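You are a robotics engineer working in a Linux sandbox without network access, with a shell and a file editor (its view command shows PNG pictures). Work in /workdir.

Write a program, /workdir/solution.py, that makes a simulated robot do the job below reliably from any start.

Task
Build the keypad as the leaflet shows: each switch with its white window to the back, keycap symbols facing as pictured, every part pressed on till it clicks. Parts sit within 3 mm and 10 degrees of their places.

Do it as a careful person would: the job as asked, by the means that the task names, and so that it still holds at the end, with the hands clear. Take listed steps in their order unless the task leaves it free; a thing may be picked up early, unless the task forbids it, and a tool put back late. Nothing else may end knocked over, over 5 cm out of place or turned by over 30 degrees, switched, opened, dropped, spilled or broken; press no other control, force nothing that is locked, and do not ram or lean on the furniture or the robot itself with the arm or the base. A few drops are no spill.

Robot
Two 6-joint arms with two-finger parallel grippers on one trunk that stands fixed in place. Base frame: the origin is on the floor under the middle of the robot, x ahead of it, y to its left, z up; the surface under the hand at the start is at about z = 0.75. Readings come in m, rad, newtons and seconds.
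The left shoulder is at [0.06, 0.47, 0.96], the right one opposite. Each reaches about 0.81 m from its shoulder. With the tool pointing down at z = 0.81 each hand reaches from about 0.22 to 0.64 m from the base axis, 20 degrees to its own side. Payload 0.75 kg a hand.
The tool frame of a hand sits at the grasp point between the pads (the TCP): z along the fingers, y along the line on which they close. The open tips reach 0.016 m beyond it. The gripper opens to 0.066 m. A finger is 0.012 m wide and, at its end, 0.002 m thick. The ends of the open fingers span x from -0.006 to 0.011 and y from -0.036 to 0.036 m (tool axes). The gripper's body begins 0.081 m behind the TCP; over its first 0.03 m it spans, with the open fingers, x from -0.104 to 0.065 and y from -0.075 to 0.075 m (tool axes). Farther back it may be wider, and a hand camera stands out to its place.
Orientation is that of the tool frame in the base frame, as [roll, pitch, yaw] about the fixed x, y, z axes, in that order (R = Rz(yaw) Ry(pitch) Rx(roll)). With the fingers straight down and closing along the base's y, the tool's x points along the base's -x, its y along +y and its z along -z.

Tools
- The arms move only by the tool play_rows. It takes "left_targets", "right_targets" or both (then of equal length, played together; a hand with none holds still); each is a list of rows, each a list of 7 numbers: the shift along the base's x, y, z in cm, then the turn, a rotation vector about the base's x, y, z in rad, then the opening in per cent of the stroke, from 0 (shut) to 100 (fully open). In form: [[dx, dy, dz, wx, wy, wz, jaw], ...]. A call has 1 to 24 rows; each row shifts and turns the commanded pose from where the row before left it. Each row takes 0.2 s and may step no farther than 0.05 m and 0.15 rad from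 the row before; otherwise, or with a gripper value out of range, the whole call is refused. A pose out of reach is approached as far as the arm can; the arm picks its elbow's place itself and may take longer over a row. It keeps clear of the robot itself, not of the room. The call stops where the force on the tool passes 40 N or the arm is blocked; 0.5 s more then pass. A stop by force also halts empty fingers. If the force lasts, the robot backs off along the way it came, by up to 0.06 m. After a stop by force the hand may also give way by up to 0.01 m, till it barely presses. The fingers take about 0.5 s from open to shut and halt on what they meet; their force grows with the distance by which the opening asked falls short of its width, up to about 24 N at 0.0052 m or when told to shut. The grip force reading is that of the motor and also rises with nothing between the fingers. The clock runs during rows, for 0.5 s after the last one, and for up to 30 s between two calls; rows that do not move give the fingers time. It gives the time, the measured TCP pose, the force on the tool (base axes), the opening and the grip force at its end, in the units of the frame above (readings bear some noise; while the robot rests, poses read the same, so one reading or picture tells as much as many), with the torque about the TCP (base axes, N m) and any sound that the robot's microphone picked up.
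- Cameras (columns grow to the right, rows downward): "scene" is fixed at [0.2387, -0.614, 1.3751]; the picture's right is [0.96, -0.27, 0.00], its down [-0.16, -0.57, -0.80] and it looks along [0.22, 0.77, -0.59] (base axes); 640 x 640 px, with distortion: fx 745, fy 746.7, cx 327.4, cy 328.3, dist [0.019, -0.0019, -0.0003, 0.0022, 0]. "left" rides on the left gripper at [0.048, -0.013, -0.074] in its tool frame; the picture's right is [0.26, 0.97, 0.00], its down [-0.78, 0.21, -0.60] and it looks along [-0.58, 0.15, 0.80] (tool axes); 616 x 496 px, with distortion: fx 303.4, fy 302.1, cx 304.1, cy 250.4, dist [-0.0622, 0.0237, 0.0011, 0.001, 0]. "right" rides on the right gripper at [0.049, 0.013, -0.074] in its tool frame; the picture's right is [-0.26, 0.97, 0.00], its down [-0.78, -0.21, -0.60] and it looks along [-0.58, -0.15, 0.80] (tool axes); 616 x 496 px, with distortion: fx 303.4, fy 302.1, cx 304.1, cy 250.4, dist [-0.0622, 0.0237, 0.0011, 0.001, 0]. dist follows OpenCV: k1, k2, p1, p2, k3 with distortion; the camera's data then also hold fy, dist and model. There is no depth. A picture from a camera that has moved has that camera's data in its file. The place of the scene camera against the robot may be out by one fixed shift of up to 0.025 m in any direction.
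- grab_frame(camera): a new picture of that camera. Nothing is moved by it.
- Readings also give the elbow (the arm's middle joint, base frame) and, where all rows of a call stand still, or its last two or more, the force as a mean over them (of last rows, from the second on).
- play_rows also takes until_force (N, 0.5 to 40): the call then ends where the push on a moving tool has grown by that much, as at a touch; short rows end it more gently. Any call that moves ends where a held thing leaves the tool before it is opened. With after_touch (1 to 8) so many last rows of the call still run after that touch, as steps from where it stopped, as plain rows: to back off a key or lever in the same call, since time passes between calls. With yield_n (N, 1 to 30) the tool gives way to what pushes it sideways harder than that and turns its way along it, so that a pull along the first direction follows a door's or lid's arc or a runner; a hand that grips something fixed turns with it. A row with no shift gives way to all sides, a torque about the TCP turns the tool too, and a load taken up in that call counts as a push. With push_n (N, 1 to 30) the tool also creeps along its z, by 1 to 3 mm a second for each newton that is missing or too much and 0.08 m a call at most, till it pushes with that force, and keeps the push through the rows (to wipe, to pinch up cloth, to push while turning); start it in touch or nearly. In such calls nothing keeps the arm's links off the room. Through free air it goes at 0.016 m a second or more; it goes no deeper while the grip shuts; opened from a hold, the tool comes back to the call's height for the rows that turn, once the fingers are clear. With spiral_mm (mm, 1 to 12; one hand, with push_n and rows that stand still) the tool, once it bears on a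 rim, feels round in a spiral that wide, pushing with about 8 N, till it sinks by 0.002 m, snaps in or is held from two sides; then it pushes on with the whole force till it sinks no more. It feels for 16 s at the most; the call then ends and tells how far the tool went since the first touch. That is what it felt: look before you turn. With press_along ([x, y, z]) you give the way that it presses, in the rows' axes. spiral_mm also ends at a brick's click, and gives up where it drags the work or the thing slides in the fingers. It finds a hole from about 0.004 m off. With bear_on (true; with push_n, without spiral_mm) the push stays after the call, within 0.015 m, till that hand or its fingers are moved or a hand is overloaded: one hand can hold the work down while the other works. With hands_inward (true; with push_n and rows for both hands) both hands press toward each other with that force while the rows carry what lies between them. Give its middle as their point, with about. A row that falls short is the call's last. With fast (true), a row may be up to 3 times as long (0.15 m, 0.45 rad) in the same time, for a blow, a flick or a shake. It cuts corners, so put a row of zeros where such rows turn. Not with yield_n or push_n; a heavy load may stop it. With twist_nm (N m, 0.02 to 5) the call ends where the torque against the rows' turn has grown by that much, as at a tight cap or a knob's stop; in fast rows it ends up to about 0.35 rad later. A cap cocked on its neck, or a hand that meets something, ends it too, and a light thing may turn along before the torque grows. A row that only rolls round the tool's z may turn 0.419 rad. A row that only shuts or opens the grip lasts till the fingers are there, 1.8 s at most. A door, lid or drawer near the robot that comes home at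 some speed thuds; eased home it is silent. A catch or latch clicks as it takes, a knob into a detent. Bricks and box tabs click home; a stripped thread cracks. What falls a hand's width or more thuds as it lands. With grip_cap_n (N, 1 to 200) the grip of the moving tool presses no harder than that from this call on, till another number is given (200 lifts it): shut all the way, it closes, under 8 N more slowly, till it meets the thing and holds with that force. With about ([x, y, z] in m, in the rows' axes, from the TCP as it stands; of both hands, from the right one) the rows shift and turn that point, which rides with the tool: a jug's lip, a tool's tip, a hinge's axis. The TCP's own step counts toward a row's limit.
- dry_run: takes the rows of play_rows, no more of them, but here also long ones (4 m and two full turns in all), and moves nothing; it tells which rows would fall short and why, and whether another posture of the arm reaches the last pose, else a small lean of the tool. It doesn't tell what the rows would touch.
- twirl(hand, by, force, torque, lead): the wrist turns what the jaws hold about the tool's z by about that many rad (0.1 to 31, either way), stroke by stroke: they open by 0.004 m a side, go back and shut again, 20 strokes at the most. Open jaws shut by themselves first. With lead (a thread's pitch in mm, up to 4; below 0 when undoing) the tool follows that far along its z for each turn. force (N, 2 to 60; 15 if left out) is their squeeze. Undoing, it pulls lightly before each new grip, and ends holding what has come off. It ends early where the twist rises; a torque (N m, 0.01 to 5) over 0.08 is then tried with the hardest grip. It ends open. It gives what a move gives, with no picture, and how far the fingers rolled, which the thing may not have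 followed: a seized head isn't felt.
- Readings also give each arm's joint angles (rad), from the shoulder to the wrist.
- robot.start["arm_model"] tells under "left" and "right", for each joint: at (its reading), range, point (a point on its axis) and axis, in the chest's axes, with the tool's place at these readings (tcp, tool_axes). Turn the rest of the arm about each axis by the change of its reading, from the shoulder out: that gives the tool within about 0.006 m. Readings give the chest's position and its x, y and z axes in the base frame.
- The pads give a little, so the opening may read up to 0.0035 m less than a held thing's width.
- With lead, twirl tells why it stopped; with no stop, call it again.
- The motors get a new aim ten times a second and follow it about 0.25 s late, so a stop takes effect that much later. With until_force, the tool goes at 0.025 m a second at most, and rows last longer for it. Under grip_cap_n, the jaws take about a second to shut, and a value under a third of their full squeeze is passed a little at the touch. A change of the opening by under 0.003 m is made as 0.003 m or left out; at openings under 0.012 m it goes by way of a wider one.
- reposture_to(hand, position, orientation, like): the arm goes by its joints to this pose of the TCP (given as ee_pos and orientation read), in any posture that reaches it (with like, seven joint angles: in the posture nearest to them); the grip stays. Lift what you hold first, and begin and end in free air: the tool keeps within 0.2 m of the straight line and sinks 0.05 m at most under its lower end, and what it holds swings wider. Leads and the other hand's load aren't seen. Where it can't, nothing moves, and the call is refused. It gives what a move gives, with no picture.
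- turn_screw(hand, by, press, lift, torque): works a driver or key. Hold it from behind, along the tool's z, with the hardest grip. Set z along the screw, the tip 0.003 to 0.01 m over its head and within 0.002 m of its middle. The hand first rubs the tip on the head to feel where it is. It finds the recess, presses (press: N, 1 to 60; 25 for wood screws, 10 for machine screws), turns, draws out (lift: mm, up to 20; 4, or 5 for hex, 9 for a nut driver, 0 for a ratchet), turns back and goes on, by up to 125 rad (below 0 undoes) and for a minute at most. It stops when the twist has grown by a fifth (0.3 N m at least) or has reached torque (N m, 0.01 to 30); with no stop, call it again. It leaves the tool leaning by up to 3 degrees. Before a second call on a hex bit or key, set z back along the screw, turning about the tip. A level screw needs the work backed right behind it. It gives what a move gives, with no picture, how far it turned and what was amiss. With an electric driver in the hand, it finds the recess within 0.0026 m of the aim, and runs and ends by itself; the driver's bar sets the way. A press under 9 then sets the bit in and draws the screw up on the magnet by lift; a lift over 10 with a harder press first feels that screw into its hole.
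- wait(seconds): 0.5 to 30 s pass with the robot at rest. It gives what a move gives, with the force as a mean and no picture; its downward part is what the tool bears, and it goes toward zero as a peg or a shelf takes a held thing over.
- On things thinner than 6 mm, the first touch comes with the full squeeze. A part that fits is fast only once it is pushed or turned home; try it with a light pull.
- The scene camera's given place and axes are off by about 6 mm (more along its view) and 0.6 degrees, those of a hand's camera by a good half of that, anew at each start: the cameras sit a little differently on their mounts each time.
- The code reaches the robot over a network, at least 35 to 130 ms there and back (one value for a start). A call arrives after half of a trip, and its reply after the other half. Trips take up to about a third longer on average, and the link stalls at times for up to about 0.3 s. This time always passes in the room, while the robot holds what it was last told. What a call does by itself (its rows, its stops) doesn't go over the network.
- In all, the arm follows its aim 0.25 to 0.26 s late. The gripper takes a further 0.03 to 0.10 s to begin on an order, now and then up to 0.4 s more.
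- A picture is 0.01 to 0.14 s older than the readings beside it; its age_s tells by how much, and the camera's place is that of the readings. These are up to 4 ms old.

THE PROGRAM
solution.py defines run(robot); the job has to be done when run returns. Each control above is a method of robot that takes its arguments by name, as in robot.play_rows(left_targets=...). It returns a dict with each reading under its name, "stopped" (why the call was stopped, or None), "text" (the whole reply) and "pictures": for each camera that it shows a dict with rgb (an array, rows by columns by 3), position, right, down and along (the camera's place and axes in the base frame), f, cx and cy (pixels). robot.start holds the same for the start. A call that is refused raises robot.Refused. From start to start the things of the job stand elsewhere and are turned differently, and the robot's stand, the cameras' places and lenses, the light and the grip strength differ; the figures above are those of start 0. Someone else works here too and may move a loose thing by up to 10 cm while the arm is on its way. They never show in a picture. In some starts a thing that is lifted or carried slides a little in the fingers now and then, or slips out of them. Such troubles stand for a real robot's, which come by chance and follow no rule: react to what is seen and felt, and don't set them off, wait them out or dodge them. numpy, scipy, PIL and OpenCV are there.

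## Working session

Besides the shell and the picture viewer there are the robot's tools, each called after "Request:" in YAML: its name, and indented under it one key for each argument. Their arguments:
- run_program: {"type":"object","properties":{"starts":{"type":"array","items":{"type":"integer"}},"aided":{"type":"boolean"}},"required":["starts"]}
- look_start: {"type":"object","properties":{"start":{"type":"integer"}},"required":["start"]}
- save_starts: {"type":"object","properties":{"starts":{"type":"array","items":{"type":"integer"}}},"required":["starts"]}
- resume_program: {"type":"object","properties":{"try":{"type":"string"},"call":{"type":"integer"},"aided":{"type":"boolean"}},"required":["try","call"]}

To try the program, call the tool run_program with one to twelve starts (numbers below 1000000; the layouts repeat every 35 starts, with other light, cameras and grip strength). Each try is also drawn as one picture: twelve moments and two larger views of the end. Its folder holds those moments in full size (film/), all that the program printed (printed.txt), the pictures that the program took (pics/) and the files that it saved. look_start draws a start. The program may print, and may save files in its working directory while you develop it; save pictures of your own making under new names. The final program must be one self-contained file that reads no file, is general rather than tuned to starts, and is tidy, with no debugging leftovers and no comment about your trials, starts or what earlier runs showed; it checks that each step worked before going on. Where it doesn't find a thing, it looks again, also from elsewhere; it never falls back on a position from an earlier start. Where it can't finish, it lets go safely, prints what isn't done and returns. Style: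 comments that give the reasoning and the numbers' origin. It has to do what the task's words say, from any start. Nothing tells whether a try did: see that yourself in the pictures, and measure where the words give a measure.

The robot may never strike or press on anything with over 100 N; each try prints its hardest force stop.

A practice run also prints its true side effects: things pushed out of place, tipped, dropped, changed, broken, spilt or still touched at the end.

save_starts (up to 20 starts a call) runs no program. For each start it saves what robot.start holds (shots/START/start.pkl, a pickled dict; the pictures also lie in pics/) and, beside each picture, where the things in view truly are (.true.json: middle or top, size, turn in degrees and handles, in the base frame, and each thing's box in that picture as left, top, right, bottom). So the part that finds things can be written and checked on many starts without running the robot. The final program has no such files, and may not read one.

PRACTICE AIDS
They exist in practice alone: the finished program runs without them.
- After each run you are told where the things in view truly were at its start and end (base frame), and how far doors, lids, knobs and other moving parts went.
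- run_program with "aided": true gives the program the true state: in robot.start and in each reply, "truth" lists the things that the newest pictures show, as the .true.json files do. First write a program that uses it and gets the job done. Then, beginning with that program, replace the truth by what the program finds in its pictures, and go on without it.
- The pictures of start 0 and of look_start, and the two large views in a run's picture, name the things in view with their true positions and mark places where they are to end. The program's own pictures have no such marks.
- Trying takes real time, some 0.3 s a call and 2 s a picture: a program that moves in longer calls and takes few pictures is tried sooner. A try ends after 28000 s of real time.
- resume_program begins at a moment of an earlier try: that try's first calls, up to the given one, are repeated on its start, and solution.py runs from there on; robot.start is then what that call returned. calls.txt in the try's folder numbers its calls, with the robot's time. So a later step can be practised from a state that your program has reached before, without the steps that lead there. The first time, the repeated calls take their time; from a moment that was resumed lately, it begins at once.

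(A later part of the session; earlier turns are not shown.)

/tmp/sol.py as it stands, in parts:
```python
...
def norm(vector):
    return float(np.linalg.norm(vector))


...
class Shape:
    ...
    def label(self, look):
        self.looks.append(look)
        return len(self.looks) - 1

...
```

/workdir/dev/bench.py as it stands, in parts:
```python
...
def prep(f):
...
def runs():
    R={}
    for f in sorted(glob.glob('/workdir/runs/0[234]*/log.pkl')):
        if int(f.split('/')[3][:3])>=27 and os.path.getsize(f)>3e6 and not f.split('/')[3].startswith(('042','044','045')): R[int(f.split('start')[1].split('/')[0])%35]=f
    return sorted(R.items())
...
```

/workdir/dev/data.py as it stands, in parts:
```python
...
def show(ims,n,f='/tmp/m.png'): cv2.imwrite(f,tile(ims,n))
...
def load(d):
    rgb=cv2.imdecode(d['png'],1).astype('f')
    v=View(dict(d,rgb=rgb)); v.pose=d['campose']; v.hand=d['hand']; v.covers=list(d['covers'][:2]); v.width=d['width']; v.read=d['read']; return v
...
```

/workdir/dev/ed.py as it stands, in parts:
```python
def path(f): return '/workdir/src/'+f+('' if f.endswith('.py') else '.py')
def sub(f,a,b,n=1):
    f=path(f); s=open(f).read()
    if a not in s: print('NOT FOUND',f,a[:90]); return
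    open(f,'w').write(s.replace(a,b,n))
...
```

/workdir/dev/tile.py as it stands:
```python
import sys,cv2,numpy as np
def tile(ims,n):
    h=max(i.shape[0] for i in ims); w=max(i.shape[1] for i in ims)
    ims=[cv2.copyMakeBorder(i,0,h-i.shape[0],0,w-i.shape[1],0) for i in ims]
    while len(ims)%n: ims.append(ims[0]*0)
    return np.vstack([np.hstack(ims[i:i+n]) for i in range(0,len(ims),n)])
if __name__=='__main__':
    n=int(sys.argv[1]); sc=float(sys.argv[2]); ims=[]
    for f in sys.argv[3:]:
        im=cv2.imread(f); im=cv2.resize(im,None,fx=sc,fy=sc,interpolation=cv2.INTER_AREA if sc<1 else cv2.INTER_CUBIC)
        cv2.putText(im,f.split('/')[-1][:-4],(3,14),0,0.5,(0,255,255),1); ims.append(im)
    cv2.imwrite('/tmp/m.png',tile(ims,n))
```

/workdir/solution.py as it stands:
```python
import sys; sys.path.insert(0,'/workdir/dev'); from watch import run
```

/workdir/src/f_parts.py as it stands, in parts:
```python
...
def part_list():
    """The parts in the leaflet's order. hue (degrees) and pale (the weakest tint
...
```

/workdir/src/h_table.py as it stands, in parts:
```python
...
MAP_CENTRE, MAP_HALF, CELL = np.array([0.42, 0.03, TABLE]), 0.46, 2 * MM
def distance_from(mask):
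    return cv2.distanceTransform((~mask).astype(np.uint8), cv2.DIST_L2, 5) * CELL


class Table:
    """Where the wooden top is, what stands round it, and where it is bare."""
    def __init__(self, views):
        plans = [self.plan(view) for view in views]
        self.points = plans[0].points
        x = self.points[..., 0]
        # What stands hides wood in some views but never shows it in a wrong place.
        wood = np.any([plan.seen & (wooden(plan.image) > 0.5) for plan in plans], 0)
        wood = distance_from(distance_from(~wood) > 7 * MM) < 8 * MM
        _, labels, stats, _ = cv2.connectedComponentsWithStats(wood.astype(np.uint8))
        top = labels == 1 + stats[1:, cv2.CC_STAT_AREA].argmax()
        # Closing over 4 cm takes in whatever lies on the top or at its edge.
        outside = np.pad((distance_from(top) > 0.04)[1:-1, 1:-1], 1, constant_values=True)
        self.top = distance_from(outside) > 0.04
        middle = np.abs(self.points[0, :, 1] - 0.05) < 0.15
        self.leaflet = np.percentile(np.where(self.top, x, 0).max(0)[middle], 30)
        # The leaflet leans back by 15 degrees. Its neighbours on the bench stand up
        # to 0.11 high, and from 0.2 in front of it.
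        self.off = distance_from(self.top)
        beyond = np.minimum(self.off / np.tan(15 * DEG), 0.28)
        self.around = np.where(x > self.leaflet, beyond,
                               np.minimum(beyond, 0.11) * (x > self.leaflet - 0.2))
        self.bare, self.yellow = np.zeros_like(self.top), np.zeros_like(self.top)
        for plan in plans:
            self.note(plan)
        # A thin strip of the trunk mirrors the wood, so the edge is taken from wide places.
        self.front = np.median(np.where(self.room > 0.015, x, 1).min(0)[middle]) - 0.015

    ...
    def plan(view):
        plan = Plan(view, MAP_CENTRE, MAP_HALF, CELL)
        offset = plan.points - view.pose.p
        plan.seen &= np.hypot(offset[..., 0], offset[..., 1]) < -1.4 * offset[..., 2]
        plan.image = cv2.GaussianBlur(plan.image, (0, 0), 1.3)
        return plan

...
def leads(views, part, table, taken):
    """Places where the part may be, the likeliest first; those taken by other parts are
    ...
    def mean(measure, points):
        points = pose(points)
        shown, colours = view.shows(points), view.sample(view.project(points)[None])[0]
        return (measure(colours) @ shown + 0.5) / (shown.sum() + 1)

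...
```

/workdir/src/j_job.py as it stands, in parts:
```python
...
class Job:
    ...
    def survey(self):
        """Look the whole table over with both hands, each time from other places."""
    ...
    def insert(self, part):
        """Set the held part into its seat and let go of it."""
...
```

Request:
run_program:
  starts: [201]
  aided: true

```text
start 201: the program ran to its end; ended at 1007 s after 706 calls; force stops 0; side effects: valve jewel was pushed out of place; picture: runs/057_start201/film.png
truly, at the start (base frame, m): keypad case middle [0.468, 0.079, 0.767], turned 28.0 degrees; blue key switch middle [0.327, 0.179, 0.759], turned -160.0 degrees; orange key switch middle [0.569, 0.34, 0.759], turned -103.0 degrees; purple key switch middle [0.364, 0.138, 0.759], turned 142.0 degrees; yellow keycap middle [0.59, 0.1, 0.755], turned -98.0 degrees; green keycap middle [0.598, -0.086, 0.755], turned 72.0 degrees; red keycap middle [0.288, -0.013, 0.755], turned 96.0 degrees; volume knob middle [0.35, -0.001, 0.758], turned 95.0 degrees; keycap rack middle [0.499, -0.07, 0.755], turned -90.0 degrees; switch rack middle [0.499, 0.25, 0.755], turned -90.0 degrees; fuse middle [0.507, -0.253, 0.77], turned -90.0 degrees; preamp valve middle [0.577, -0.253, 0.789], turned -90.0 degrees; preamp valve middle [0.577, -0.305, 0.789], turned -90.0 degrees; power valve middle [0.649, -0.253, 0.8], turned -90.0 degrees; pilot lamp lens middle [0.507, -0.357, 0.778], turned -90.0 degrees; valve rack middle [0.577, -0.305, 0.76], turned -90.0 degrees
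truly, at the end (base frame, m): keypad case middle [0.379, 0.26, 0.767], turned 67.0 degrees; blue key switch middle [0.364, 0.225, 0.773], turned 66.0 degrees; orange key switch middle [0.372, 0.242, 0.773], turned 67.0 degrees; purple key switch middle [0.379, 0.26, 0.773], turned 67.0 degrees; yellow keycap middle [0.364, 0.225, 0.784], turned 67.0 degrees; green keycap middle [0.372, 0.242, 0.784], turned 67.0 degrees; red keycap middle [0.379, 0.26, 0.784], turned 68.0 degrees; volume knob middle [0.393, 0.293, 0.782], turned 45.0 degrees; red patch lead middle [0.435, 0.547, 0.754]; amplifier chassis middle [0.567, -0.59, 0.815], turned -90.0 degrees; fuse cap middle [0.507, -0.305, 0.78], turned -90.0 degrees; pedalboard middle [0.57, 0.72, 0.797], turned -90.0 degrees; switch rack middle [0.499, 0.25, 0.755], turned -90.0 degrees; fuse middle [0.507, -0.253, 0.77], turned -90.0 degrees; preamp valve middle [0.577, -0.305, 0.789], turned -90.0 degrees; valve rack middle [0.577, -0.305, 0.76], turned -90.0 degrees
Setback: stopped in row 1 (left hand): the held thing left the tool; the commanded pose is now the measured one
Setback: stopped in row 9 (left hand): the held thing left the tool; the commanded pose is now the measured one
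Setback: the orange switch does not go in
Setback: the orange switch does not go in
Setback: the yellow cap does not get down to the table
Setback: stopped in row 7 (left hand): the held thing left the tool; the commanded pose is now the measured one
Setback: the green cap lies otherwise than it seemed
Setback: the green cap lies otherwise than it seemed
The keypad is built.
```

```bash
cd /workdir; cp dev/good5.py solution.py; grep -n -E "survey|green cap|SETBACK|SEATED|level|builder" runs/057_start201/out.txt | cut -c1-220
```

```text
3:34s v9 survey leaflet 0.668 blueS:29,25 orangeS:6,426,422 purpleS:25,36 yellowC:10,184 greenC:36,14,79 redC:26,54 knob:21,206,303 case:19,185,199
5:43s v10 level right [0.1 1.2 0. ] -2.46
7:56s v11 level left [-2.7 -2.8  0. ] -0.13
8:56s v11 survey leaflet 0.656 blueS:16,29,9 orangeS:12,441,928 purpleS:12,30 yellowC:11,201,318 greenC:267,32,9 redC:17 knob:166,352,337 case:8,267,372
9:56s v11 builder [2.6 6.1]
15:81s v14 SETBACK stopped in row 1 (left hand): the held thing left the tool; the commanded pose is now the measured one
17:87s v15 level left [-3.3 -0.7  0. ] 2.2
22:100s v17 SETBACK stopped in row 9 (left hand): the held thing left the tool; the commanded pose is now the measured one
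30:130s v21 level left [-2.2 -2.4  0. ] 3.72
60:199s v33 SEATED blue switch TRUE [-0.4 -0.3  1. ] y-1 T0
120:298s v48 SETBACK the orange switch does not go in
184:403s v65 SETBACK the orange switch does not go in
207:458s v75 SEATED orange switch TRUE [0.2 0.4 1. ] y0 T0
230:511s v85 SEATED purple switch TRUE [-0.1  0.   1. ] y0 T0
238:542s v89 SETBACK the yellow cap does not get down to the table
252:609s v97 SETBACK stopped in row 7 (left hand): the held thing left the tool; the commanded pose is now the measured one
279:690s v109 SEATED yellow cap TRUE [-0.4  0.4 12. ] y0 T0
281:702s v111 spot green cap 1.06 [ 509.3 -364.7  764.1] y-102 T47 ERR [ -88.7 -278.7    9.1] y-174 T0
282:706s v112 spot green cap 1.05 [ 515.7 -353.2  762.8] y58 T102 ERR [ -82.3 -267.2    7.8] y-14 T0
283:706s v112 ferry green cap 2.2 right y-100/l15 -> [370.  90. 750.] y60/l35
284:712s v113 track green cap 1.12 [ 503.  -359.8  765.8] y-18 T52 ERR [ -95.  -273.8   10.8] y-90 T0
285:713s v114 track green cap 1.08 [ 501.7 -362.1  765.8] y70 T52 ERR [ -96.3 -276.1   10.8] y-2 T0
286:718s v114 gripped green cap 19.2 [0.1 0.8 1.8]
287:729s v114 set down green cap [ 1.4  0.6 -1.2] [-2.3 -3.5  6.3] 31.76
288:735s v115 spot green cap 0.92 [365.7  89.7 761.6] y-123 T40 ERR [-232.3  175.7    6.6] y165 T0
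289:750s v116 spot green cap 0.88 [370.3  82.6 760.8] y121 T104 ERR [-227.7  168.6    5.8] y49 T0
290:753s v117 lost green cap -1.23
291:753s v117 track green cap 0.91 [351.3  60.  761.1] y145 T24 ERR [-246.7  146.     6.1] y73 T0
292:753s v117 SETBACK the green cap lies otherwise than it seemed
294:765s v119 spot green cap 0.97 [372.1  77.9 760.5] y-102 T103 ERR [-225.9  163.9    5.5] y-174 T0
295:773s v120 spot green cap 0.79 [377.8  81.3 762.2] y-131 T43 ERR [-220.2  167.3    7.2] y157 T0
296:773s v120 ferry green cap 3.9 left y80/l-27 -> [350. 150. 750.] y180/l42
297:776s v121 lost green cap 0.78
298:776s v121 track green cap 0.99 [360.   78.4 760.9] y31 T100 ERR [-238.   164.4    5.9] y-41 T0
299:776s v121 SETBACK the green cap lies otherwise than it seemed
301:787s v123 spot green cap 0.9 [374.5  80.1 757.4] y82 T103 ERR [-223.5  166.1    2.4] y10 T0
302:795s v124 spot green cap 0.8 [371.1  81.6 762.1] y-86 T103 ERR [-226.9  167.6    7.1] y-158 T0
303:824s v134 survey leaflet 0.658 greenC:29,277,305 redC:14 knob:9,87,182 case:6,353,427
304:838s v135 spot green cap 1.84 [600.9 -73.9 757.3] y76 T1 ERR [ 2.9 12.1  2.3] y4 T0
305:838s v135 ferry green cap 4.9 right y1/l35 -> [330. 170. 750.] y60/l35
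306:842s v136 track green cap 1.84 [592.8 -74.4 753.8] y78 T1 ERR [-5.2 11.6 -1.2] y6 T0
307:844s v137 track green cap 1.76 [591.4 -75.  754.5] y78 T1 ERR [-6.6 11.  -0.5] y6 T0
308:848s v137 gripped green cap 17.0 [-0.  -0.7 -0.7]
309:856s v137 set down green cap [0.5 1.2 1.3] [-1.3 -5.8  3.2] 0.57
310:862s v138 spot green cap 1.76 [327.2 177.4 758. ] y150 T1 ERR [-7.8 11.4  3. ] y6 T0
311:875s v139 track green cap 1.7 [339.5 170.3 757. ] y139 T1 ERR [4.5 4.3 2. ] y-5 T0
312:877s v140 track green cap 1.79 [339.8 170.1 756.5] y139 T1 ERR [4.8 4.1 1.5] y-5 T0
314:886s v140 gripped green cap 17.0 [1.  0.  0.8]
315:891s v141 in hand green cap 1.66 [ 1.3  0.2 -1. ] [0.4 0.2]
318:893s v142 in hand green cap 1.59 [ 1.5  0.2 -1.2] [0.2 1. ]
322:895s v143 in hand green cap 1.59 [ 1.6  0.1 -1.5] [0.3 0.8]
327:903s v144 inspect green cap 1.8 [0.5 0.  1. ] [-0.1 -2.4 -0.1] TRUE [ 0.6 -0.5 12. ] y0 T0
328:903s v144 SEATED green cap TRUE [ 0.6 -0.5 12. ] y0 T0
353:945s v153 SEATED red cap TRUE [-0.1  0.  12. ] y0 T0
386:1003s v164 SEATED knob TRUE [-0.2  0.  10. ] y-22 T0
```

View /tmp/s.png

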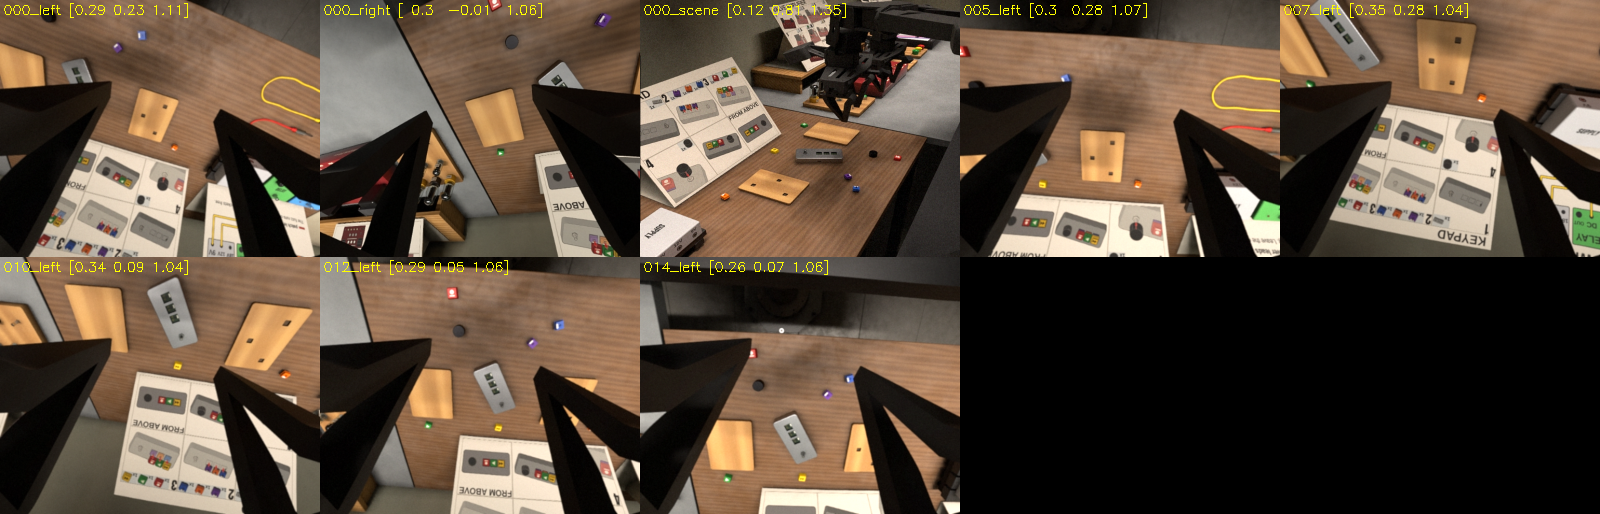

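```bash
cd /workdir; cat dev/data.py; cat > dev/tmap.py <<'E'
"""tmap.py RUN: the mean plan of the first survey (after levelling) with the top's outline -> /tmp/m.png"""
import sys; sys.path.insert(0,'/workdir/dev')
from data import *
from j_job import *
def draw(V,t,size=460):
    P=[t.plan(v) for v in V]; mean=sum(pl.image*pl.seen[...,None] for pl in P)/np.maximum(sum(pl.seen*1. for pl in P),1)[...,None]
    im=np.ascontiguousarray(np.clip(mean[...,::-1]*1.3,0,255).astype('uint8')); cv2.drawContours(im,cv2.findContours(t.top.astype('uint8'),0,1)[0],-1,(0,255,0),1)
    return im[::-1,::-1]
if __name__=='__main__':
    L=pickle.load(open(f'/workdir/runs/{sys.argv[1]}/log.pkl','rb'))
    print([i for i,d in enumerate(L) if 'table' in d])
    V=[]
    for d in L[:10]:
        v=load(d); v.image*=[e['gains'] for e in L if e['side']==d['side']][-1]/d['gains']; V.append(v)
    t=Table(V); a=draw(V,t); t.top=L[11]['table']['top']; b=draw(V,t)
    cv2.imwrite('/tmp/m.png',cv2.resize(np.hstack([a,b]),None,fx=1.6,fy=1.6))
E
python dev/tmap.py 057_start201
```

```text
import sys; sys.path.insert(0,'/workdir/src'); sys.path.insert(0,'/workdir/dev')
import pickle,glob,numpy as np,cv2
from tile import tile
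np.set_printoptions(precision=1,suppress=True,linewidth=170)
def logs(pat):
    out={}
    for f in sorted(glob.glob(f'/workdir/runs/{pat}/log.pkl')):
        out[f.split('/')[-2]]=pickle.load(open(f,'rb'))
    return out
def tr(d,name): return next((t for t in d['truth'] if t['name']==name),None)
def show(ims,n,f='/tmp/m.png'): cv2.imwrite(f,tile(ims,n))
def label(im,t): im=np.ascontiguousarray(im); cv2.putText(im,t,(2,11),0,0.4,(0,255,255),1); return im
from d_vision import *
def overlay(view,items,zoom=3,half=None,gam=.7,covers=None,pts=None):
    o,s=window(view,items,10)
    if half: o=(o+s//2-half); s=np.array([2*half,2*half])
    M=np.array([[zoom,0,(0.5-o[0])*zoom-.5],[0,zoom,(0.5-o[1])*zoom-.5]],float)
    im=cv2.warpAffine(view.rgb[:,:,::-1].astype('f'),M,tuple(int(v) for v in s*zoom),flags=cv2.INTER_CUBIC)
    im=(255*np.clip(im/max(np.percentile(im,99.7),1),0,1)**gam).astype('uint8')
    line=Outline(view,items,view.covers if covers is None else covers)
    for u in (view.project(line.points)-o+.5)*zoom-.5:
        cv2.circle(im,(int(u[0]*16),int(u[1]*16)),9 if zoom<4 else 14,(255,255,0),-1,cv2.LINE_AA,4)
    return im
def load(d):
    rgb=cv2.imdecode(d['png'],1).astype('f')
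    v=View(dict(d,rgb=rgb)); v.pose=d['campose']; v.hand=d['hand']; v.covers=list(d['covers'][:2]); v.width=d['width']; v.read=d['read']; return v
def runlog(pat): return pickle.load(open(sorted(glob.glob(f'/workdir/runs/{pat}/log.pkl'))[-1],'rb'))
[9, 11, 134]
```

View /tmp/m.png

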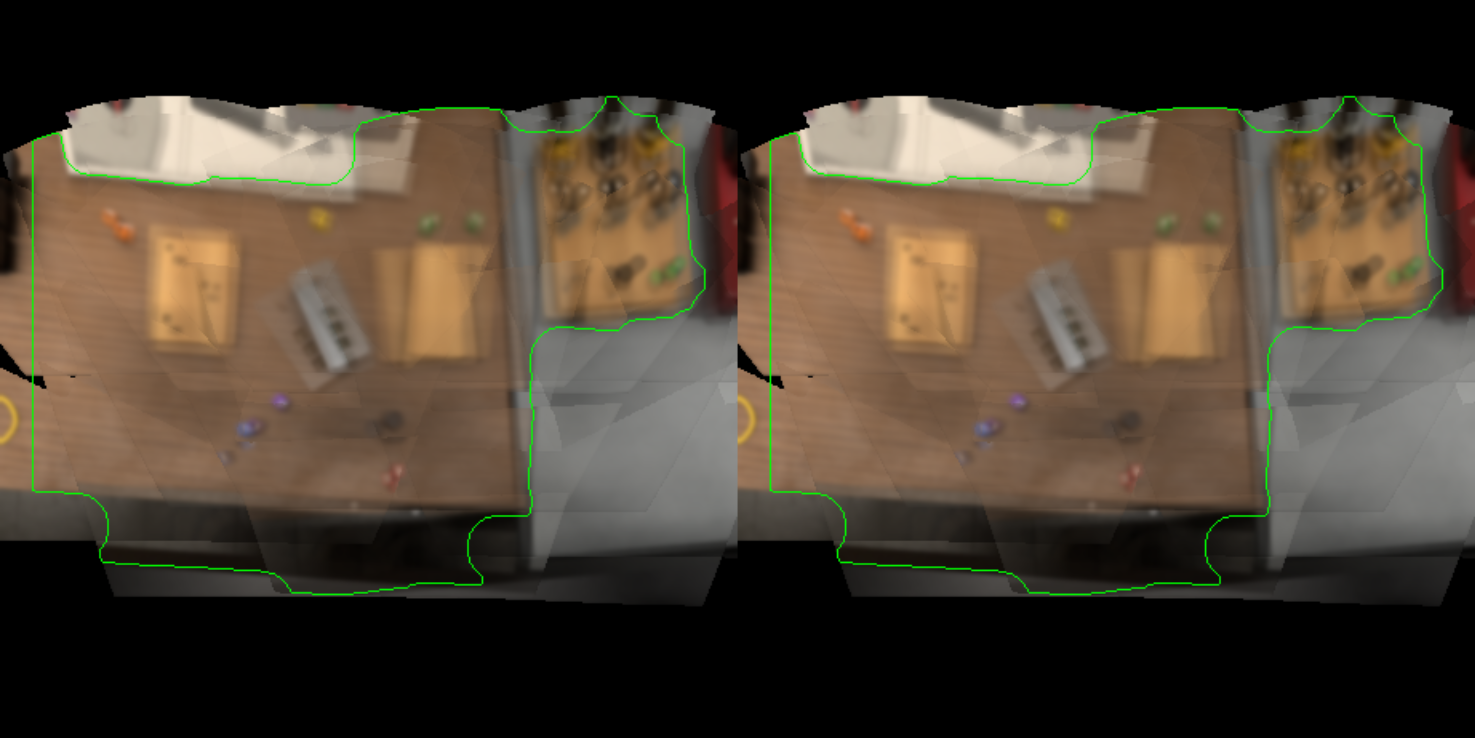

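```bash
cd /workdir; cat > dev/tmaps.py <<'E'
import sys; sys.path.insert(0,'/workdir/dev')
from bench import *
from tmap import draw
def pic(a):
    lay,f=a; V,T=prep(f); t=Table(V); im=np.ascontiguousarray(cv2.resize(draw(V,t)[50:400],None,fx=.62,fy=.62,interpolation=cv2.INTER_AREA))
    return label(im,f"{lay} {f.split('/')[3]} {t.leaflet:.2f} {t.front:.2f}")
if __name__=='__main__':
    with Pool(6) as P: o=P.map(pic,runs())
    print(len(o)); show(o,6)
E
python dev/tmaps.py; ls runs/*/log.pkl | wc -l
```

```text
34
118
```

View /tmp/m.png

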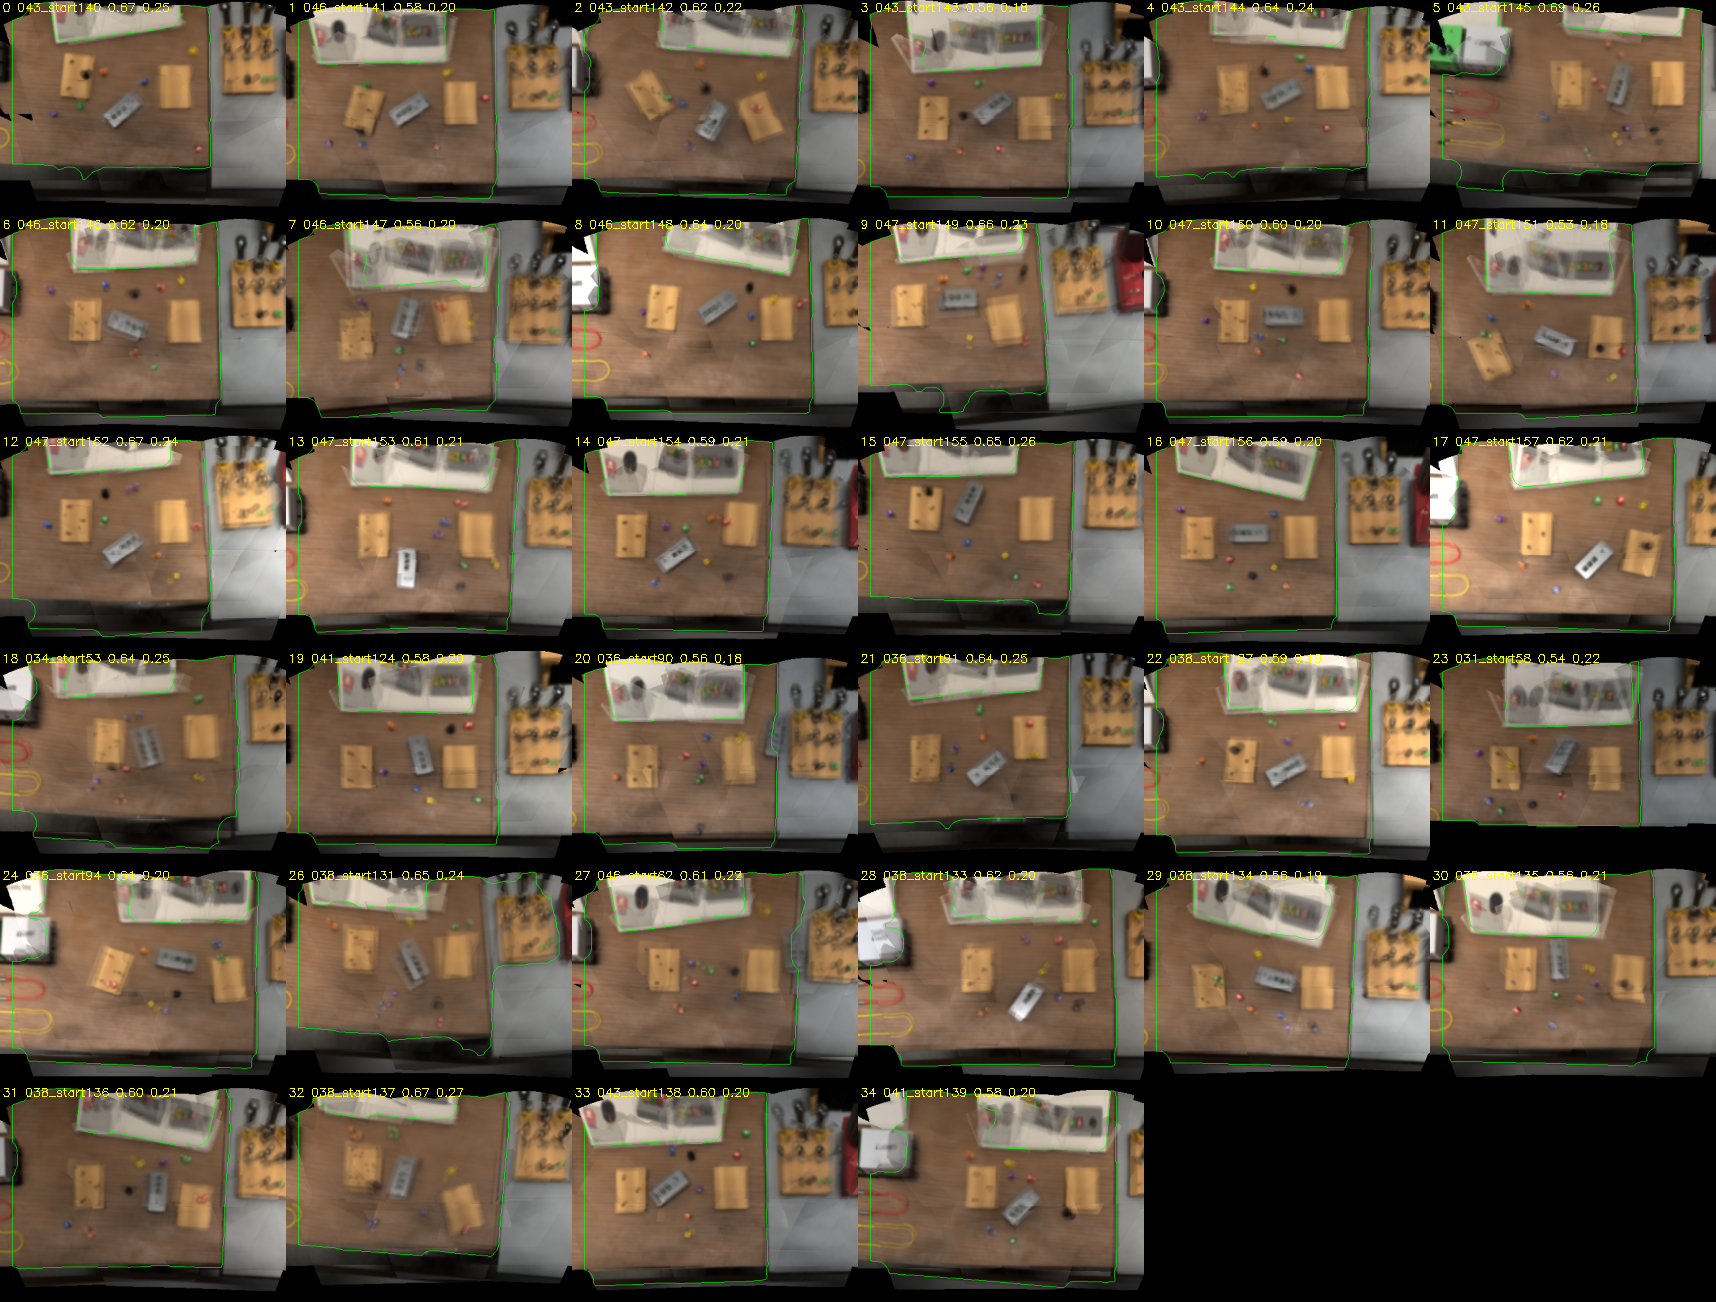

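```bash
cd /workdir/dev; cp ../src/h_table.py /tmp/h_old.py; python - <<'E'
from ed import *
sub('h_table.py','''        self.leaflet = np.percentile(np.where(self.top, x, 0).max(0)[middle], 30)
        # The leaflet leans back by 15 degrees. Its neighbours on the bench stand up
        # to 0.11 high, and from 0.2 in front of it.
''','''        self.leaflet = np.percentile(np.where(self.top, x, 0).max(0)[middle], 30)
        # The leaflet leans back by 15 degrees. Its neighbours on the bench stand up
        # to 0.11 high, and from 0.2 in front of it. One of them is a wooden rack, whose
        # gap the hands' errors can close; so the top's width is taken from its front part.
        self.top &= (self.top & (x < self.leaflet - 0.2)).sum(0) * CELL > 0.05
''')
E
cat ed.py; diff /tmp/h_old.py ../src/h_table.py; cd /workdir; sed -n 60,135p runs/057_start201/out.txt | cut -c1-170
```

```text
def path(f): return '/workdir/src/'+f+('' if f.endswith('.py') else '.py')
def sub(f,a,b,n=1):
    f=path(f); s=open(f).read()
    if a not in s: print('NOT FOUND',f,a[:90]); return
    open(f,'w').write(s.replace(a,b,n))
def between(f,a,b,new):
    f=path(f); s=open(f).read()
    if a not in s: print('NOT FOUND',f,a[:90]); return
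    i=s.index(a); j=s.index(b,i) if b else len(s); open(f,'w').write(s[:i]+new+s[j:])
30c30,32
<         # to 0.11 high, and from 0.2 in front of it.
---
>         # to 0.11 high, and from 0.2 in front of it. One of them is a wooden rack, whose
>         # gap the hands' errors can close; so the top's width is taken from its front part.
>         self.top &= (self.top & (x < self.leaflet - 0.2)).sum(0) * CELL > 0.05
199s v33 SEATED blue switch TRUE [-0.4 -0.3  1. ] y-1 T0
202s v34 spot case 0.66 [380.3 265.9 772.2] y60 T0 ERR [1.3 4.9 0.2] y-5 T0
205s v35 spot orange switch 1.59 [569.4 342.8 763.3] y-106 T0 ERR [0.4 2.8 4.3] y-3 T0
214s v36 track orange switch 1.73 [568.7 343.2 762.1] y-107 T1 ERR [-0.3  3.2  3.1] y-4 T0
215s v37 track orange switch 1.72 [568.5 342.9 761.4] y-107 T1 ERR [-0.5  2.9  2.4] y-4 T0
220s v37 floor 0.03 [-7.3  1.6  8.3]
225s v37 gripped orange switch 14.4 [0.3 0.2 0.5]
233s v38 in hand orange switch 1.09 [ 0.1  0.1 -1.4] [-5.2 -1.1]
233s v38 track case 0.62 [384.3 262.3 774. ] y60 T1 ERR [5.3 1.3 2. ] y-5 T0
233s v38 gauge [ 2.1  0.7 50.5] [-4.7  1.   0.6] TRUE [ 2.   0.9 51. ] y0 T6 F [ 6.3 -5.4 -1.7]
235s v39 in hand orange switch 1.11 [ 1.1 -0.5 -3.4] [-4.8  0.8]
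235s v39 track case 0.66 [384.6 261.8 773.7] y59 T0 ERR [5.6 0.8 1.7] y-6 T0
235s v39 gauge [ 0.7  2.4 16. ] [ 0.7 -2.6 -0.5] TRUE [-0.2  1.  15. ] y0 T1 F [-6.8  5.3  1.9]
236s v40 in hand orange switch 1.28 [ 1.  -0.4 -3.2] [-5.3  1. ]
236s v40 track case 0.65 [383.7 262.1 773.7] y59 T1 ERR [4.7 1.1 1.7] y-6 T0
236s v40 gauge [-0.4 -1.8  9.5] [-0.4 -0.9  0.3] TRUE [-0.8 -2.6  9. ] y0 T2 F [-3.6  1.6  4.3]
238s v40 landed [ 0.  -0.5  1.5] [-7.   5.7 10.1]
240s v40 landed [-0.  -0.7  1.5] [-6.1  5.1 10.4]
244s v40 landed [-0.2 -1.   1.3] [-0.9  0.7  8.8]
246s v40 landed [-1.9  0.2  0.8] [-3.8  3.   9.4]
249s v40 landed [-1.5 -0.2  0.6] [-1.   1.3 10.4]
249s v41 in hand orange switch 1.2 [ 0.8 -0.3 -3.2] [-4.7  0.3]
249s v41 track case 0.74 [384.3 262.  773.7] y59 T1 ERR [5.3 1.  1.7] y-6 T0
249s v41 gauge [-2.7 -0.6  6. ] [ 1.3 -0.1  0. ] TRUE [-3.4 -1.6  6. ] y0 T2 F [-1.   1.3 10.4]
252s v42 in hand orange switch 1.21 [ 0.9 -0.3 -3.5] [-5.   0.4]
252s v42 track case 0.73 [384.2 261.9 773.5] y59 T1 ERR [5.2 0.9 1.5] y-6 T0
252s v42 gauge [-2.  -3.9 12.1] [-0.9 -0.4 -0.4] TRUE [-2.1 -4.3 12. ] y0 T3 F [ 6.9 -6.4 -3.9]
253s v43 in hand orange switch 1.22 [ 0.6 -0.2 -3.1] [-5.4 -0.3]
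253s v43 track case 0.71 [383.8 262.1 773.7] y59 T1 ERR [4.8 1.1 1.7] y-6 T0
253s v43 gauge [-1.1 -1.5 10.7] [-0.5  0.9 -0.2] TRUE [-1.2 -1.7 11. ] y0 T3 F [ 1.7 -2.5  2. ]
254s v43 landed [-0.3  0.6  0.7] [-2.8  1.7  7.6]
257s v43 landed [ 1.1  1.  -0.7] [-6.8  4.   4.8]
260s v43 landed [ 1.1  1.  -0.7] [-5.   4.5  6. ]
263s v43 landed [ 0.9  0.7 -0.8] [ 1.6 -0.7  8.8]
266s v43 landed [ 0.8  0.2 -0.9] [-0.7  0.8  8.5]
266s v44 in hand orange switch 1.34 [ 0.7 -0.2 -3.2] [-5.2 -0.3]
266s v44 track case 0.69 [384.3 261.2 773.5] y60 T1 ERR [4.3 1.2 1.5] y-5 T0
266s v44 gauge [0.3 0.1 4.6] [ 0.5  1.3 -0.4] TRUE [0.2 0.1 4. ] y0 T3 F [-0.7  0.8  8.5]
268s v45 in hand orange switch 1.19 [ 0.8 -0.2 -3.3] [-4.6  0.4]
268s v45 track case 0.68 [384.3 261.5 773.5] y60 T1 ERR [4.3 1.5 1.5] y-5 T0
268s v45 gauge [-1.1 -1.2 11.9] [-0.1 -0.6  0.2] TRUE [-1.2 -1.7 12. ] y1 T2 F [-2.2  3.9  2.7]
270s v45 landed [0.6 0.4 0.5] [-7.   4.   8.7]
273s v45 landed [ 1.5  1.  -0.8] [-6.1  4.7  6.2]
276s v45 landed [ 1.3  0.5 -0.8] [-4.6  3.6  6.9]
279s v45 landed [ 1.2  0.8 -0.7] [-3.7  1.9  5.1]
282s v45 landed [ 1.   0.4 -0.5] [0.6 0.5 6.3]
282s v46 in hand orange switch 1.4 [ 0.8 -0.3 -3.6] [-5.  0.]
282s v46 track case 0.68 [384.4 260.8 773.7] y61 T1 ERR [4.4 0.8 1.7] y-5 T0
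282s v46 gauge [0.3 0.2 4.9] [ 0.8  0.3 -0.3] TRUE [-0.3 -0.9  4. ] y0 T2 F [0.6 0.5 6.3]
284s v47 in hand orange switch 1.22 [ 1.  -0.3 -3.7] [-5.5  0.4]
284s v47 track case 0.71 [384.8 261.1 773.6] y61 T1 ERR [4.8 1.1 1.6] y-5 T0
284s v47 gauge [-1.1 -3.2 11.6] [-1.5 -0.4  0.1] TRUE [-2.2 -4.  11. ] y0 T3 F [ 7.7 -4.3 -3.6]
285s v47 landed [ 0.3 -0.   1. ] [-6.5  4.9  8.5]
288s v47 landed [-0.3 -0.6  1. ] [-4.6  2.5  7.5]
291s v47 landed [-0.5 -0.2  0.8] [-1.8  0.9  8.9]
294s v47 landed [-0.8  0.4  0.6] [-8.3  5.4  9.8]
297s v47 landed [-1.   0.2  0.5] [-0.4  0.   8.5]
297s v48 in hand orange switch 1.29 [ 0.7 -0.3 -3.6] [-3.8 -0.9]
297s v48 track case 0.75 [385.1 261.  773.7] y60 T1 ERR [5.1 2.  1.7] y-6 T0
297s v48 gauge [-2.1 -0.6  5.9] [1.9 0.8 0.4] TRUE [-1.6 -0.4  6. ] y1 T3 F [-0.4  0.   8.5]
298s v48 SETBACK the orange switch does not go in
310s v49 set down orange switch [-1.   0.7  1.3] [-4.3  6.  12.8] 3.95
316s v50 spot case 0.68 [383.  262.7 773.3] y61 T4 ERR [3.  3.7 1.3] y-5 T0
320s v51 spot orange switch 1.68 [319.  111.7 762.2] y120 T0 ERR [4.  3.7 3.2] y-5 T0
322s v52 track orange switch 1.67 [320.  111.7 760.6] y120 T1 ERR [5.  3.7 1.6] y-5 T0
324s v53 track orange switch 1.79 [320.4 112.  759.9] y120 T1 ERR [5.4 4.  0.9] y-5 T0
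328s v53 floor 0.66 [-2.6  4.7 12.9]
333s v53 gripped orange switch 14.4 [ 0.3 -0.4  0.5]
337s v54 in hand orange switch 1.12 [ 0.1  0.1 -0.9] [-6.2 -1.4]
337s v54 track case 0.65 [385.6 260.4 773.8] y61 T1 ERR [5.6 1.4 1.8] y-5 T0
337s v54 gauge [-1.9  3.8 47.1] [-8.4  0.1 -0.1] TRUE [-0.5  4.5 48. ] y0 T10 F [ 2.4 -3.5 -2.2]
339s v55 in hand orange switch 1.26 [ 1.3 -0.4 -3.1] [-5.2  1.3]
339s v55 track case 0.67 [385.6 261.  773.8] y61 T0 ERR [5.6 2.  1.8] y-5 T0
339s v55 gauge [-1.5 -0.5 13.9] [-0.1 -3.3 -0.1] TRUE [-1.2 -1.3 13. ] y0 T2 F [-7.6  4.1  2.2]
340s v56 in hand orange switch 1.41 [ 1.  -0.6 -2.7] [-4.2  0.8]
340s v56 track case 0.67 [384.8 261.  773.8] y61 T0 ERR [4.8 2.  1.8] y-5 T0
```

```bash
cd /workdir; cat > dev/clip.py <<'E'
"""What the sideways clip takes off the top, on every logged survey."""
import sys; sys.path.insert(0,'/workdir/dev'); sys.path.insert(0,'/tmp')
from bench import *
import h_old
from tmap import draw
def one(f):
    try: V,T=prep(f)
    except Exception as e: return f,None
    if len(V)!=10: return f,None
    a,b=h_old.Table(V),Table(V); d=a.top&~b.top
    ys=a.points[0,:,1]; rng=lambda t:(ys[t.top.any(0)].min(),ys[t.top.any(0)].max())
    out=[n for n,t in T.items() if any(k in n for k in('switch','cap','knob')) and 'rack' not in n and 'fuse' not in n and not b.at(b.top,np.array(t['centre']))]
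    return f,(d.sum()*4/100,np.round(rng(a),3),np.round(rng(b),3),out,round(b.front-a.front,3))
if __name__=='__main__':
    fs=[f for f in sorted(glob.glob('/workdir/runs/*/log.pkl')) if int(f.split('/')[3][:3])>=27 and os.path.getsize(f)>3e6]
    with Pool(6) as P: o=P.map(one,fs)
    o=[(f,r) for f,r in o if r]; print(len(o))
    for f,r in sorted(o,key=lambda x:-x[1][0])[:14]: print(f.split('/')[3],int(f.split('start')[1].split('/')[0])%35,r[0],r[1]*1000,r[2]*1000,r[3],r[4])
    print([(f.split('/')[3],r[3]) for f,r in o if r[3]])
E
python dev/clip.py
```

```text
64
038_start131 26 539.92 [-390.  450.] [-176.  450.] [] 0.0
057_start201 26 503.52 [-390.  450.] [-174.  450.] [] 0.0
047_start153 13 51.36 [-260.  450.] [-238.  450.] [] 0.0
043_start142 2 51.08 [-260.  450.] [-238.  450.] [] 0.0
037_start107 2 50.84 [-260.  450.] [-238.  450.] [] 0.0
038_start136 31 50.28 [-252.  450.] [-232.  450.] [] 0.0
038_start134 29 47.32 [-200.  450.] [-178.  450.] [] 0.0
037_start118 13 44.76 [-262.  450.] [-240.  450.] [] 0.0
038_start137 32 42.72 [-230.  450.] [-208.  450.] [] 0.0
047_start154 14 40.72 [-160.  450.] [-144.  450.] [] 0.0
037_start119 14 35.92 [-162.  450.] [-146.  450.] [] 0.0
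042_start62 27 35.4 [-262.  450.] [-234.  450.] ['blue switch', 'orange switch', 'purple switch'] 0.0
043_start62 27 32.52 [-264.  450.] [-238.  450.] [] 0.0
041_start62 27 31.88 [-262.  450.] [-238.  450.] [] 0.0
[('042_start62', ['blue switch', 'orange switch', 'purple switch'])]
```

```bash
cd /workdir/dev; python - <<'E'
from ed import *
sub('h_table.py','''        # to 0.11 high, and from 0.2 in front of it. One of them is a wooden rack, whose
        # gap the hands' errors can close; so the top's width is taken from its front part.
        self.top &= (self.top & (x < self.leaflet - 0.2)).sum(0) * CELL > 0.05
''','''        # to 0.11 high, and from 0.2 in front of it. One is a wooden rack of look-alikes,
        # which the hands' errors can join to the top. So the top's width is taken from
        # its front part, with 0.03 to spare for an edge that runs 5 degrees askew.
        across = (self.top & (x < self.leaflet - 0.2)).sum(0, keepdims=True) * CELL > 0.05
        self.top &= distance_from(across) < 0.03
''')
E
cd /workdir; python dev/clip.py; python - <<'E'
import sys; sys.path.insert(0,'/workdir/dev')
from bench import *
for f in ('/workdir/runs/057_start201/log.pkl','/workdir/runs/038_start131/log.pkl'):
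    V,T=prep(f); t=Table(V); taken=[]
    for p in part_list():
        l=leads(V,p,t,taken if p.hue is None else []); taken+=l[:1]
        print(p.name,[(round(m,2),round(norm((q-T[p.name]['centre'])[:2])*1000)) for m,q in leads.last[:4]])
E
```

```text
64
038_start131 26 461.32 [-390.  450.] [-204.  450.] [] 0.0
057_start201 26 431.56 [-390.  450.] [-202.  450.] [] 0.0
033_start38 3 0.0 [-210.  450.] [-210.  450.] [] 0.0
033_start40 5 0.0 [-384.  450.] [-384.  450.] [] 0.0
033_start43 8 0.0 [-286.  450.] [-286.  450.] [] 0.0
033_start44 9 0.0 [-124.  450.] [-124.  450.] [] 0.0
033_start62 27 0.0 [-260.  450.] [-260.  450.] [] 0.0
034_start38 3 0.0 [-198.  450.] [-198.  450.] [] 0.0
034_start43 8 0.0 [-286.  450.] [-286.  450.] [] 0.0
034_start44 9 0.0 [-122.  450.] [-122.  450.] [] 0.0
034_start53 18 0.0 [-282.  450.] [-282.  450.] [] 0.0
034_start62 27 0.0 [-260.  450.] [-260.  450.] [] 0.0
036_start105 0 0.0 [-194.  450.] [-194.  450.] [] 0.0
036_start74 4 0.0 [-258.  450.] [-258.  450.] [] 0.0
[('042_start62', ['blue switch', 'orange switch', 'purple switch'])]
blue switch [(np.float64(0.41), 16), (np.float64(0.1), 29), (np.float64(0.08), 9)]
orange switch [(np.float64(0.27), 12), (np.float64(0.18), 441)]
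purple switch [(np.float64(0.45), 12), (np.float64(0.12), 30)]
yellow cap [(np.float64(0.27), 11), (np.float64(0.03), 201)]
green cap [(np.float64(0.38), 32), (np.float64(0.27), 9), (np.float64(0.03), 33)]
red cap [(np.float64(0.6), 17)]
knob [(np.float64(0.47), 166), (np.float64(0.37), 7), (np.float64(0.19), 203), (np.float64(0.14), 352)]
blue switch [(np.float64(0.39), 15), (np.float64(0.09), 29)]
orange switch [(np.float64(0.28), 12), (np.float64(0.04), 445)]
purple switch [(np.float64(0.45), 12), (np.float64(0.11), 28)]
yellow cap [(np.float64(0.27), 10), (np.float64(0.02), 41)]
green cap [(np.float64(0.4), 29), (np.float64(0.24), 7), (np.float64(0.01), 178)]
red cap [(np.float64(0.75), 14)]
knob [(np.float64(0.57), 2), (np.float64(0.35), 189), (np.float64(0.13), 344), (np.float64(0.13), 196)]
```

```bash
cd /workdir; python dev/build.py; diff dev/good5.py solution.py; cp solution.py dev/good6.py; python -c "import ast;ast.parse(open('solution.py').read())"
```

```text
/workdir/solution.py 2173 lines; long: []
used once: ['__call__', '__matmul__']
1173c1173,1177
<         # to 0.11 high, and from 0.2 in front of it.
---
>         # to 0.11 high, and from 0.2 in front of it. One is a wooden rack of look-alikes,
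>         # which the hands' errors can join to the top. So the top's width is taken from
>         # its front part, with 0.03 to spare for an edge that runs 5 degrees askew.
>         across = (self.top & (x < self.leaflet - 0.2)).sum(0, keepdims=True) * CELL > 0.05
>         self.top &= distance_from(across) < 0.03
```

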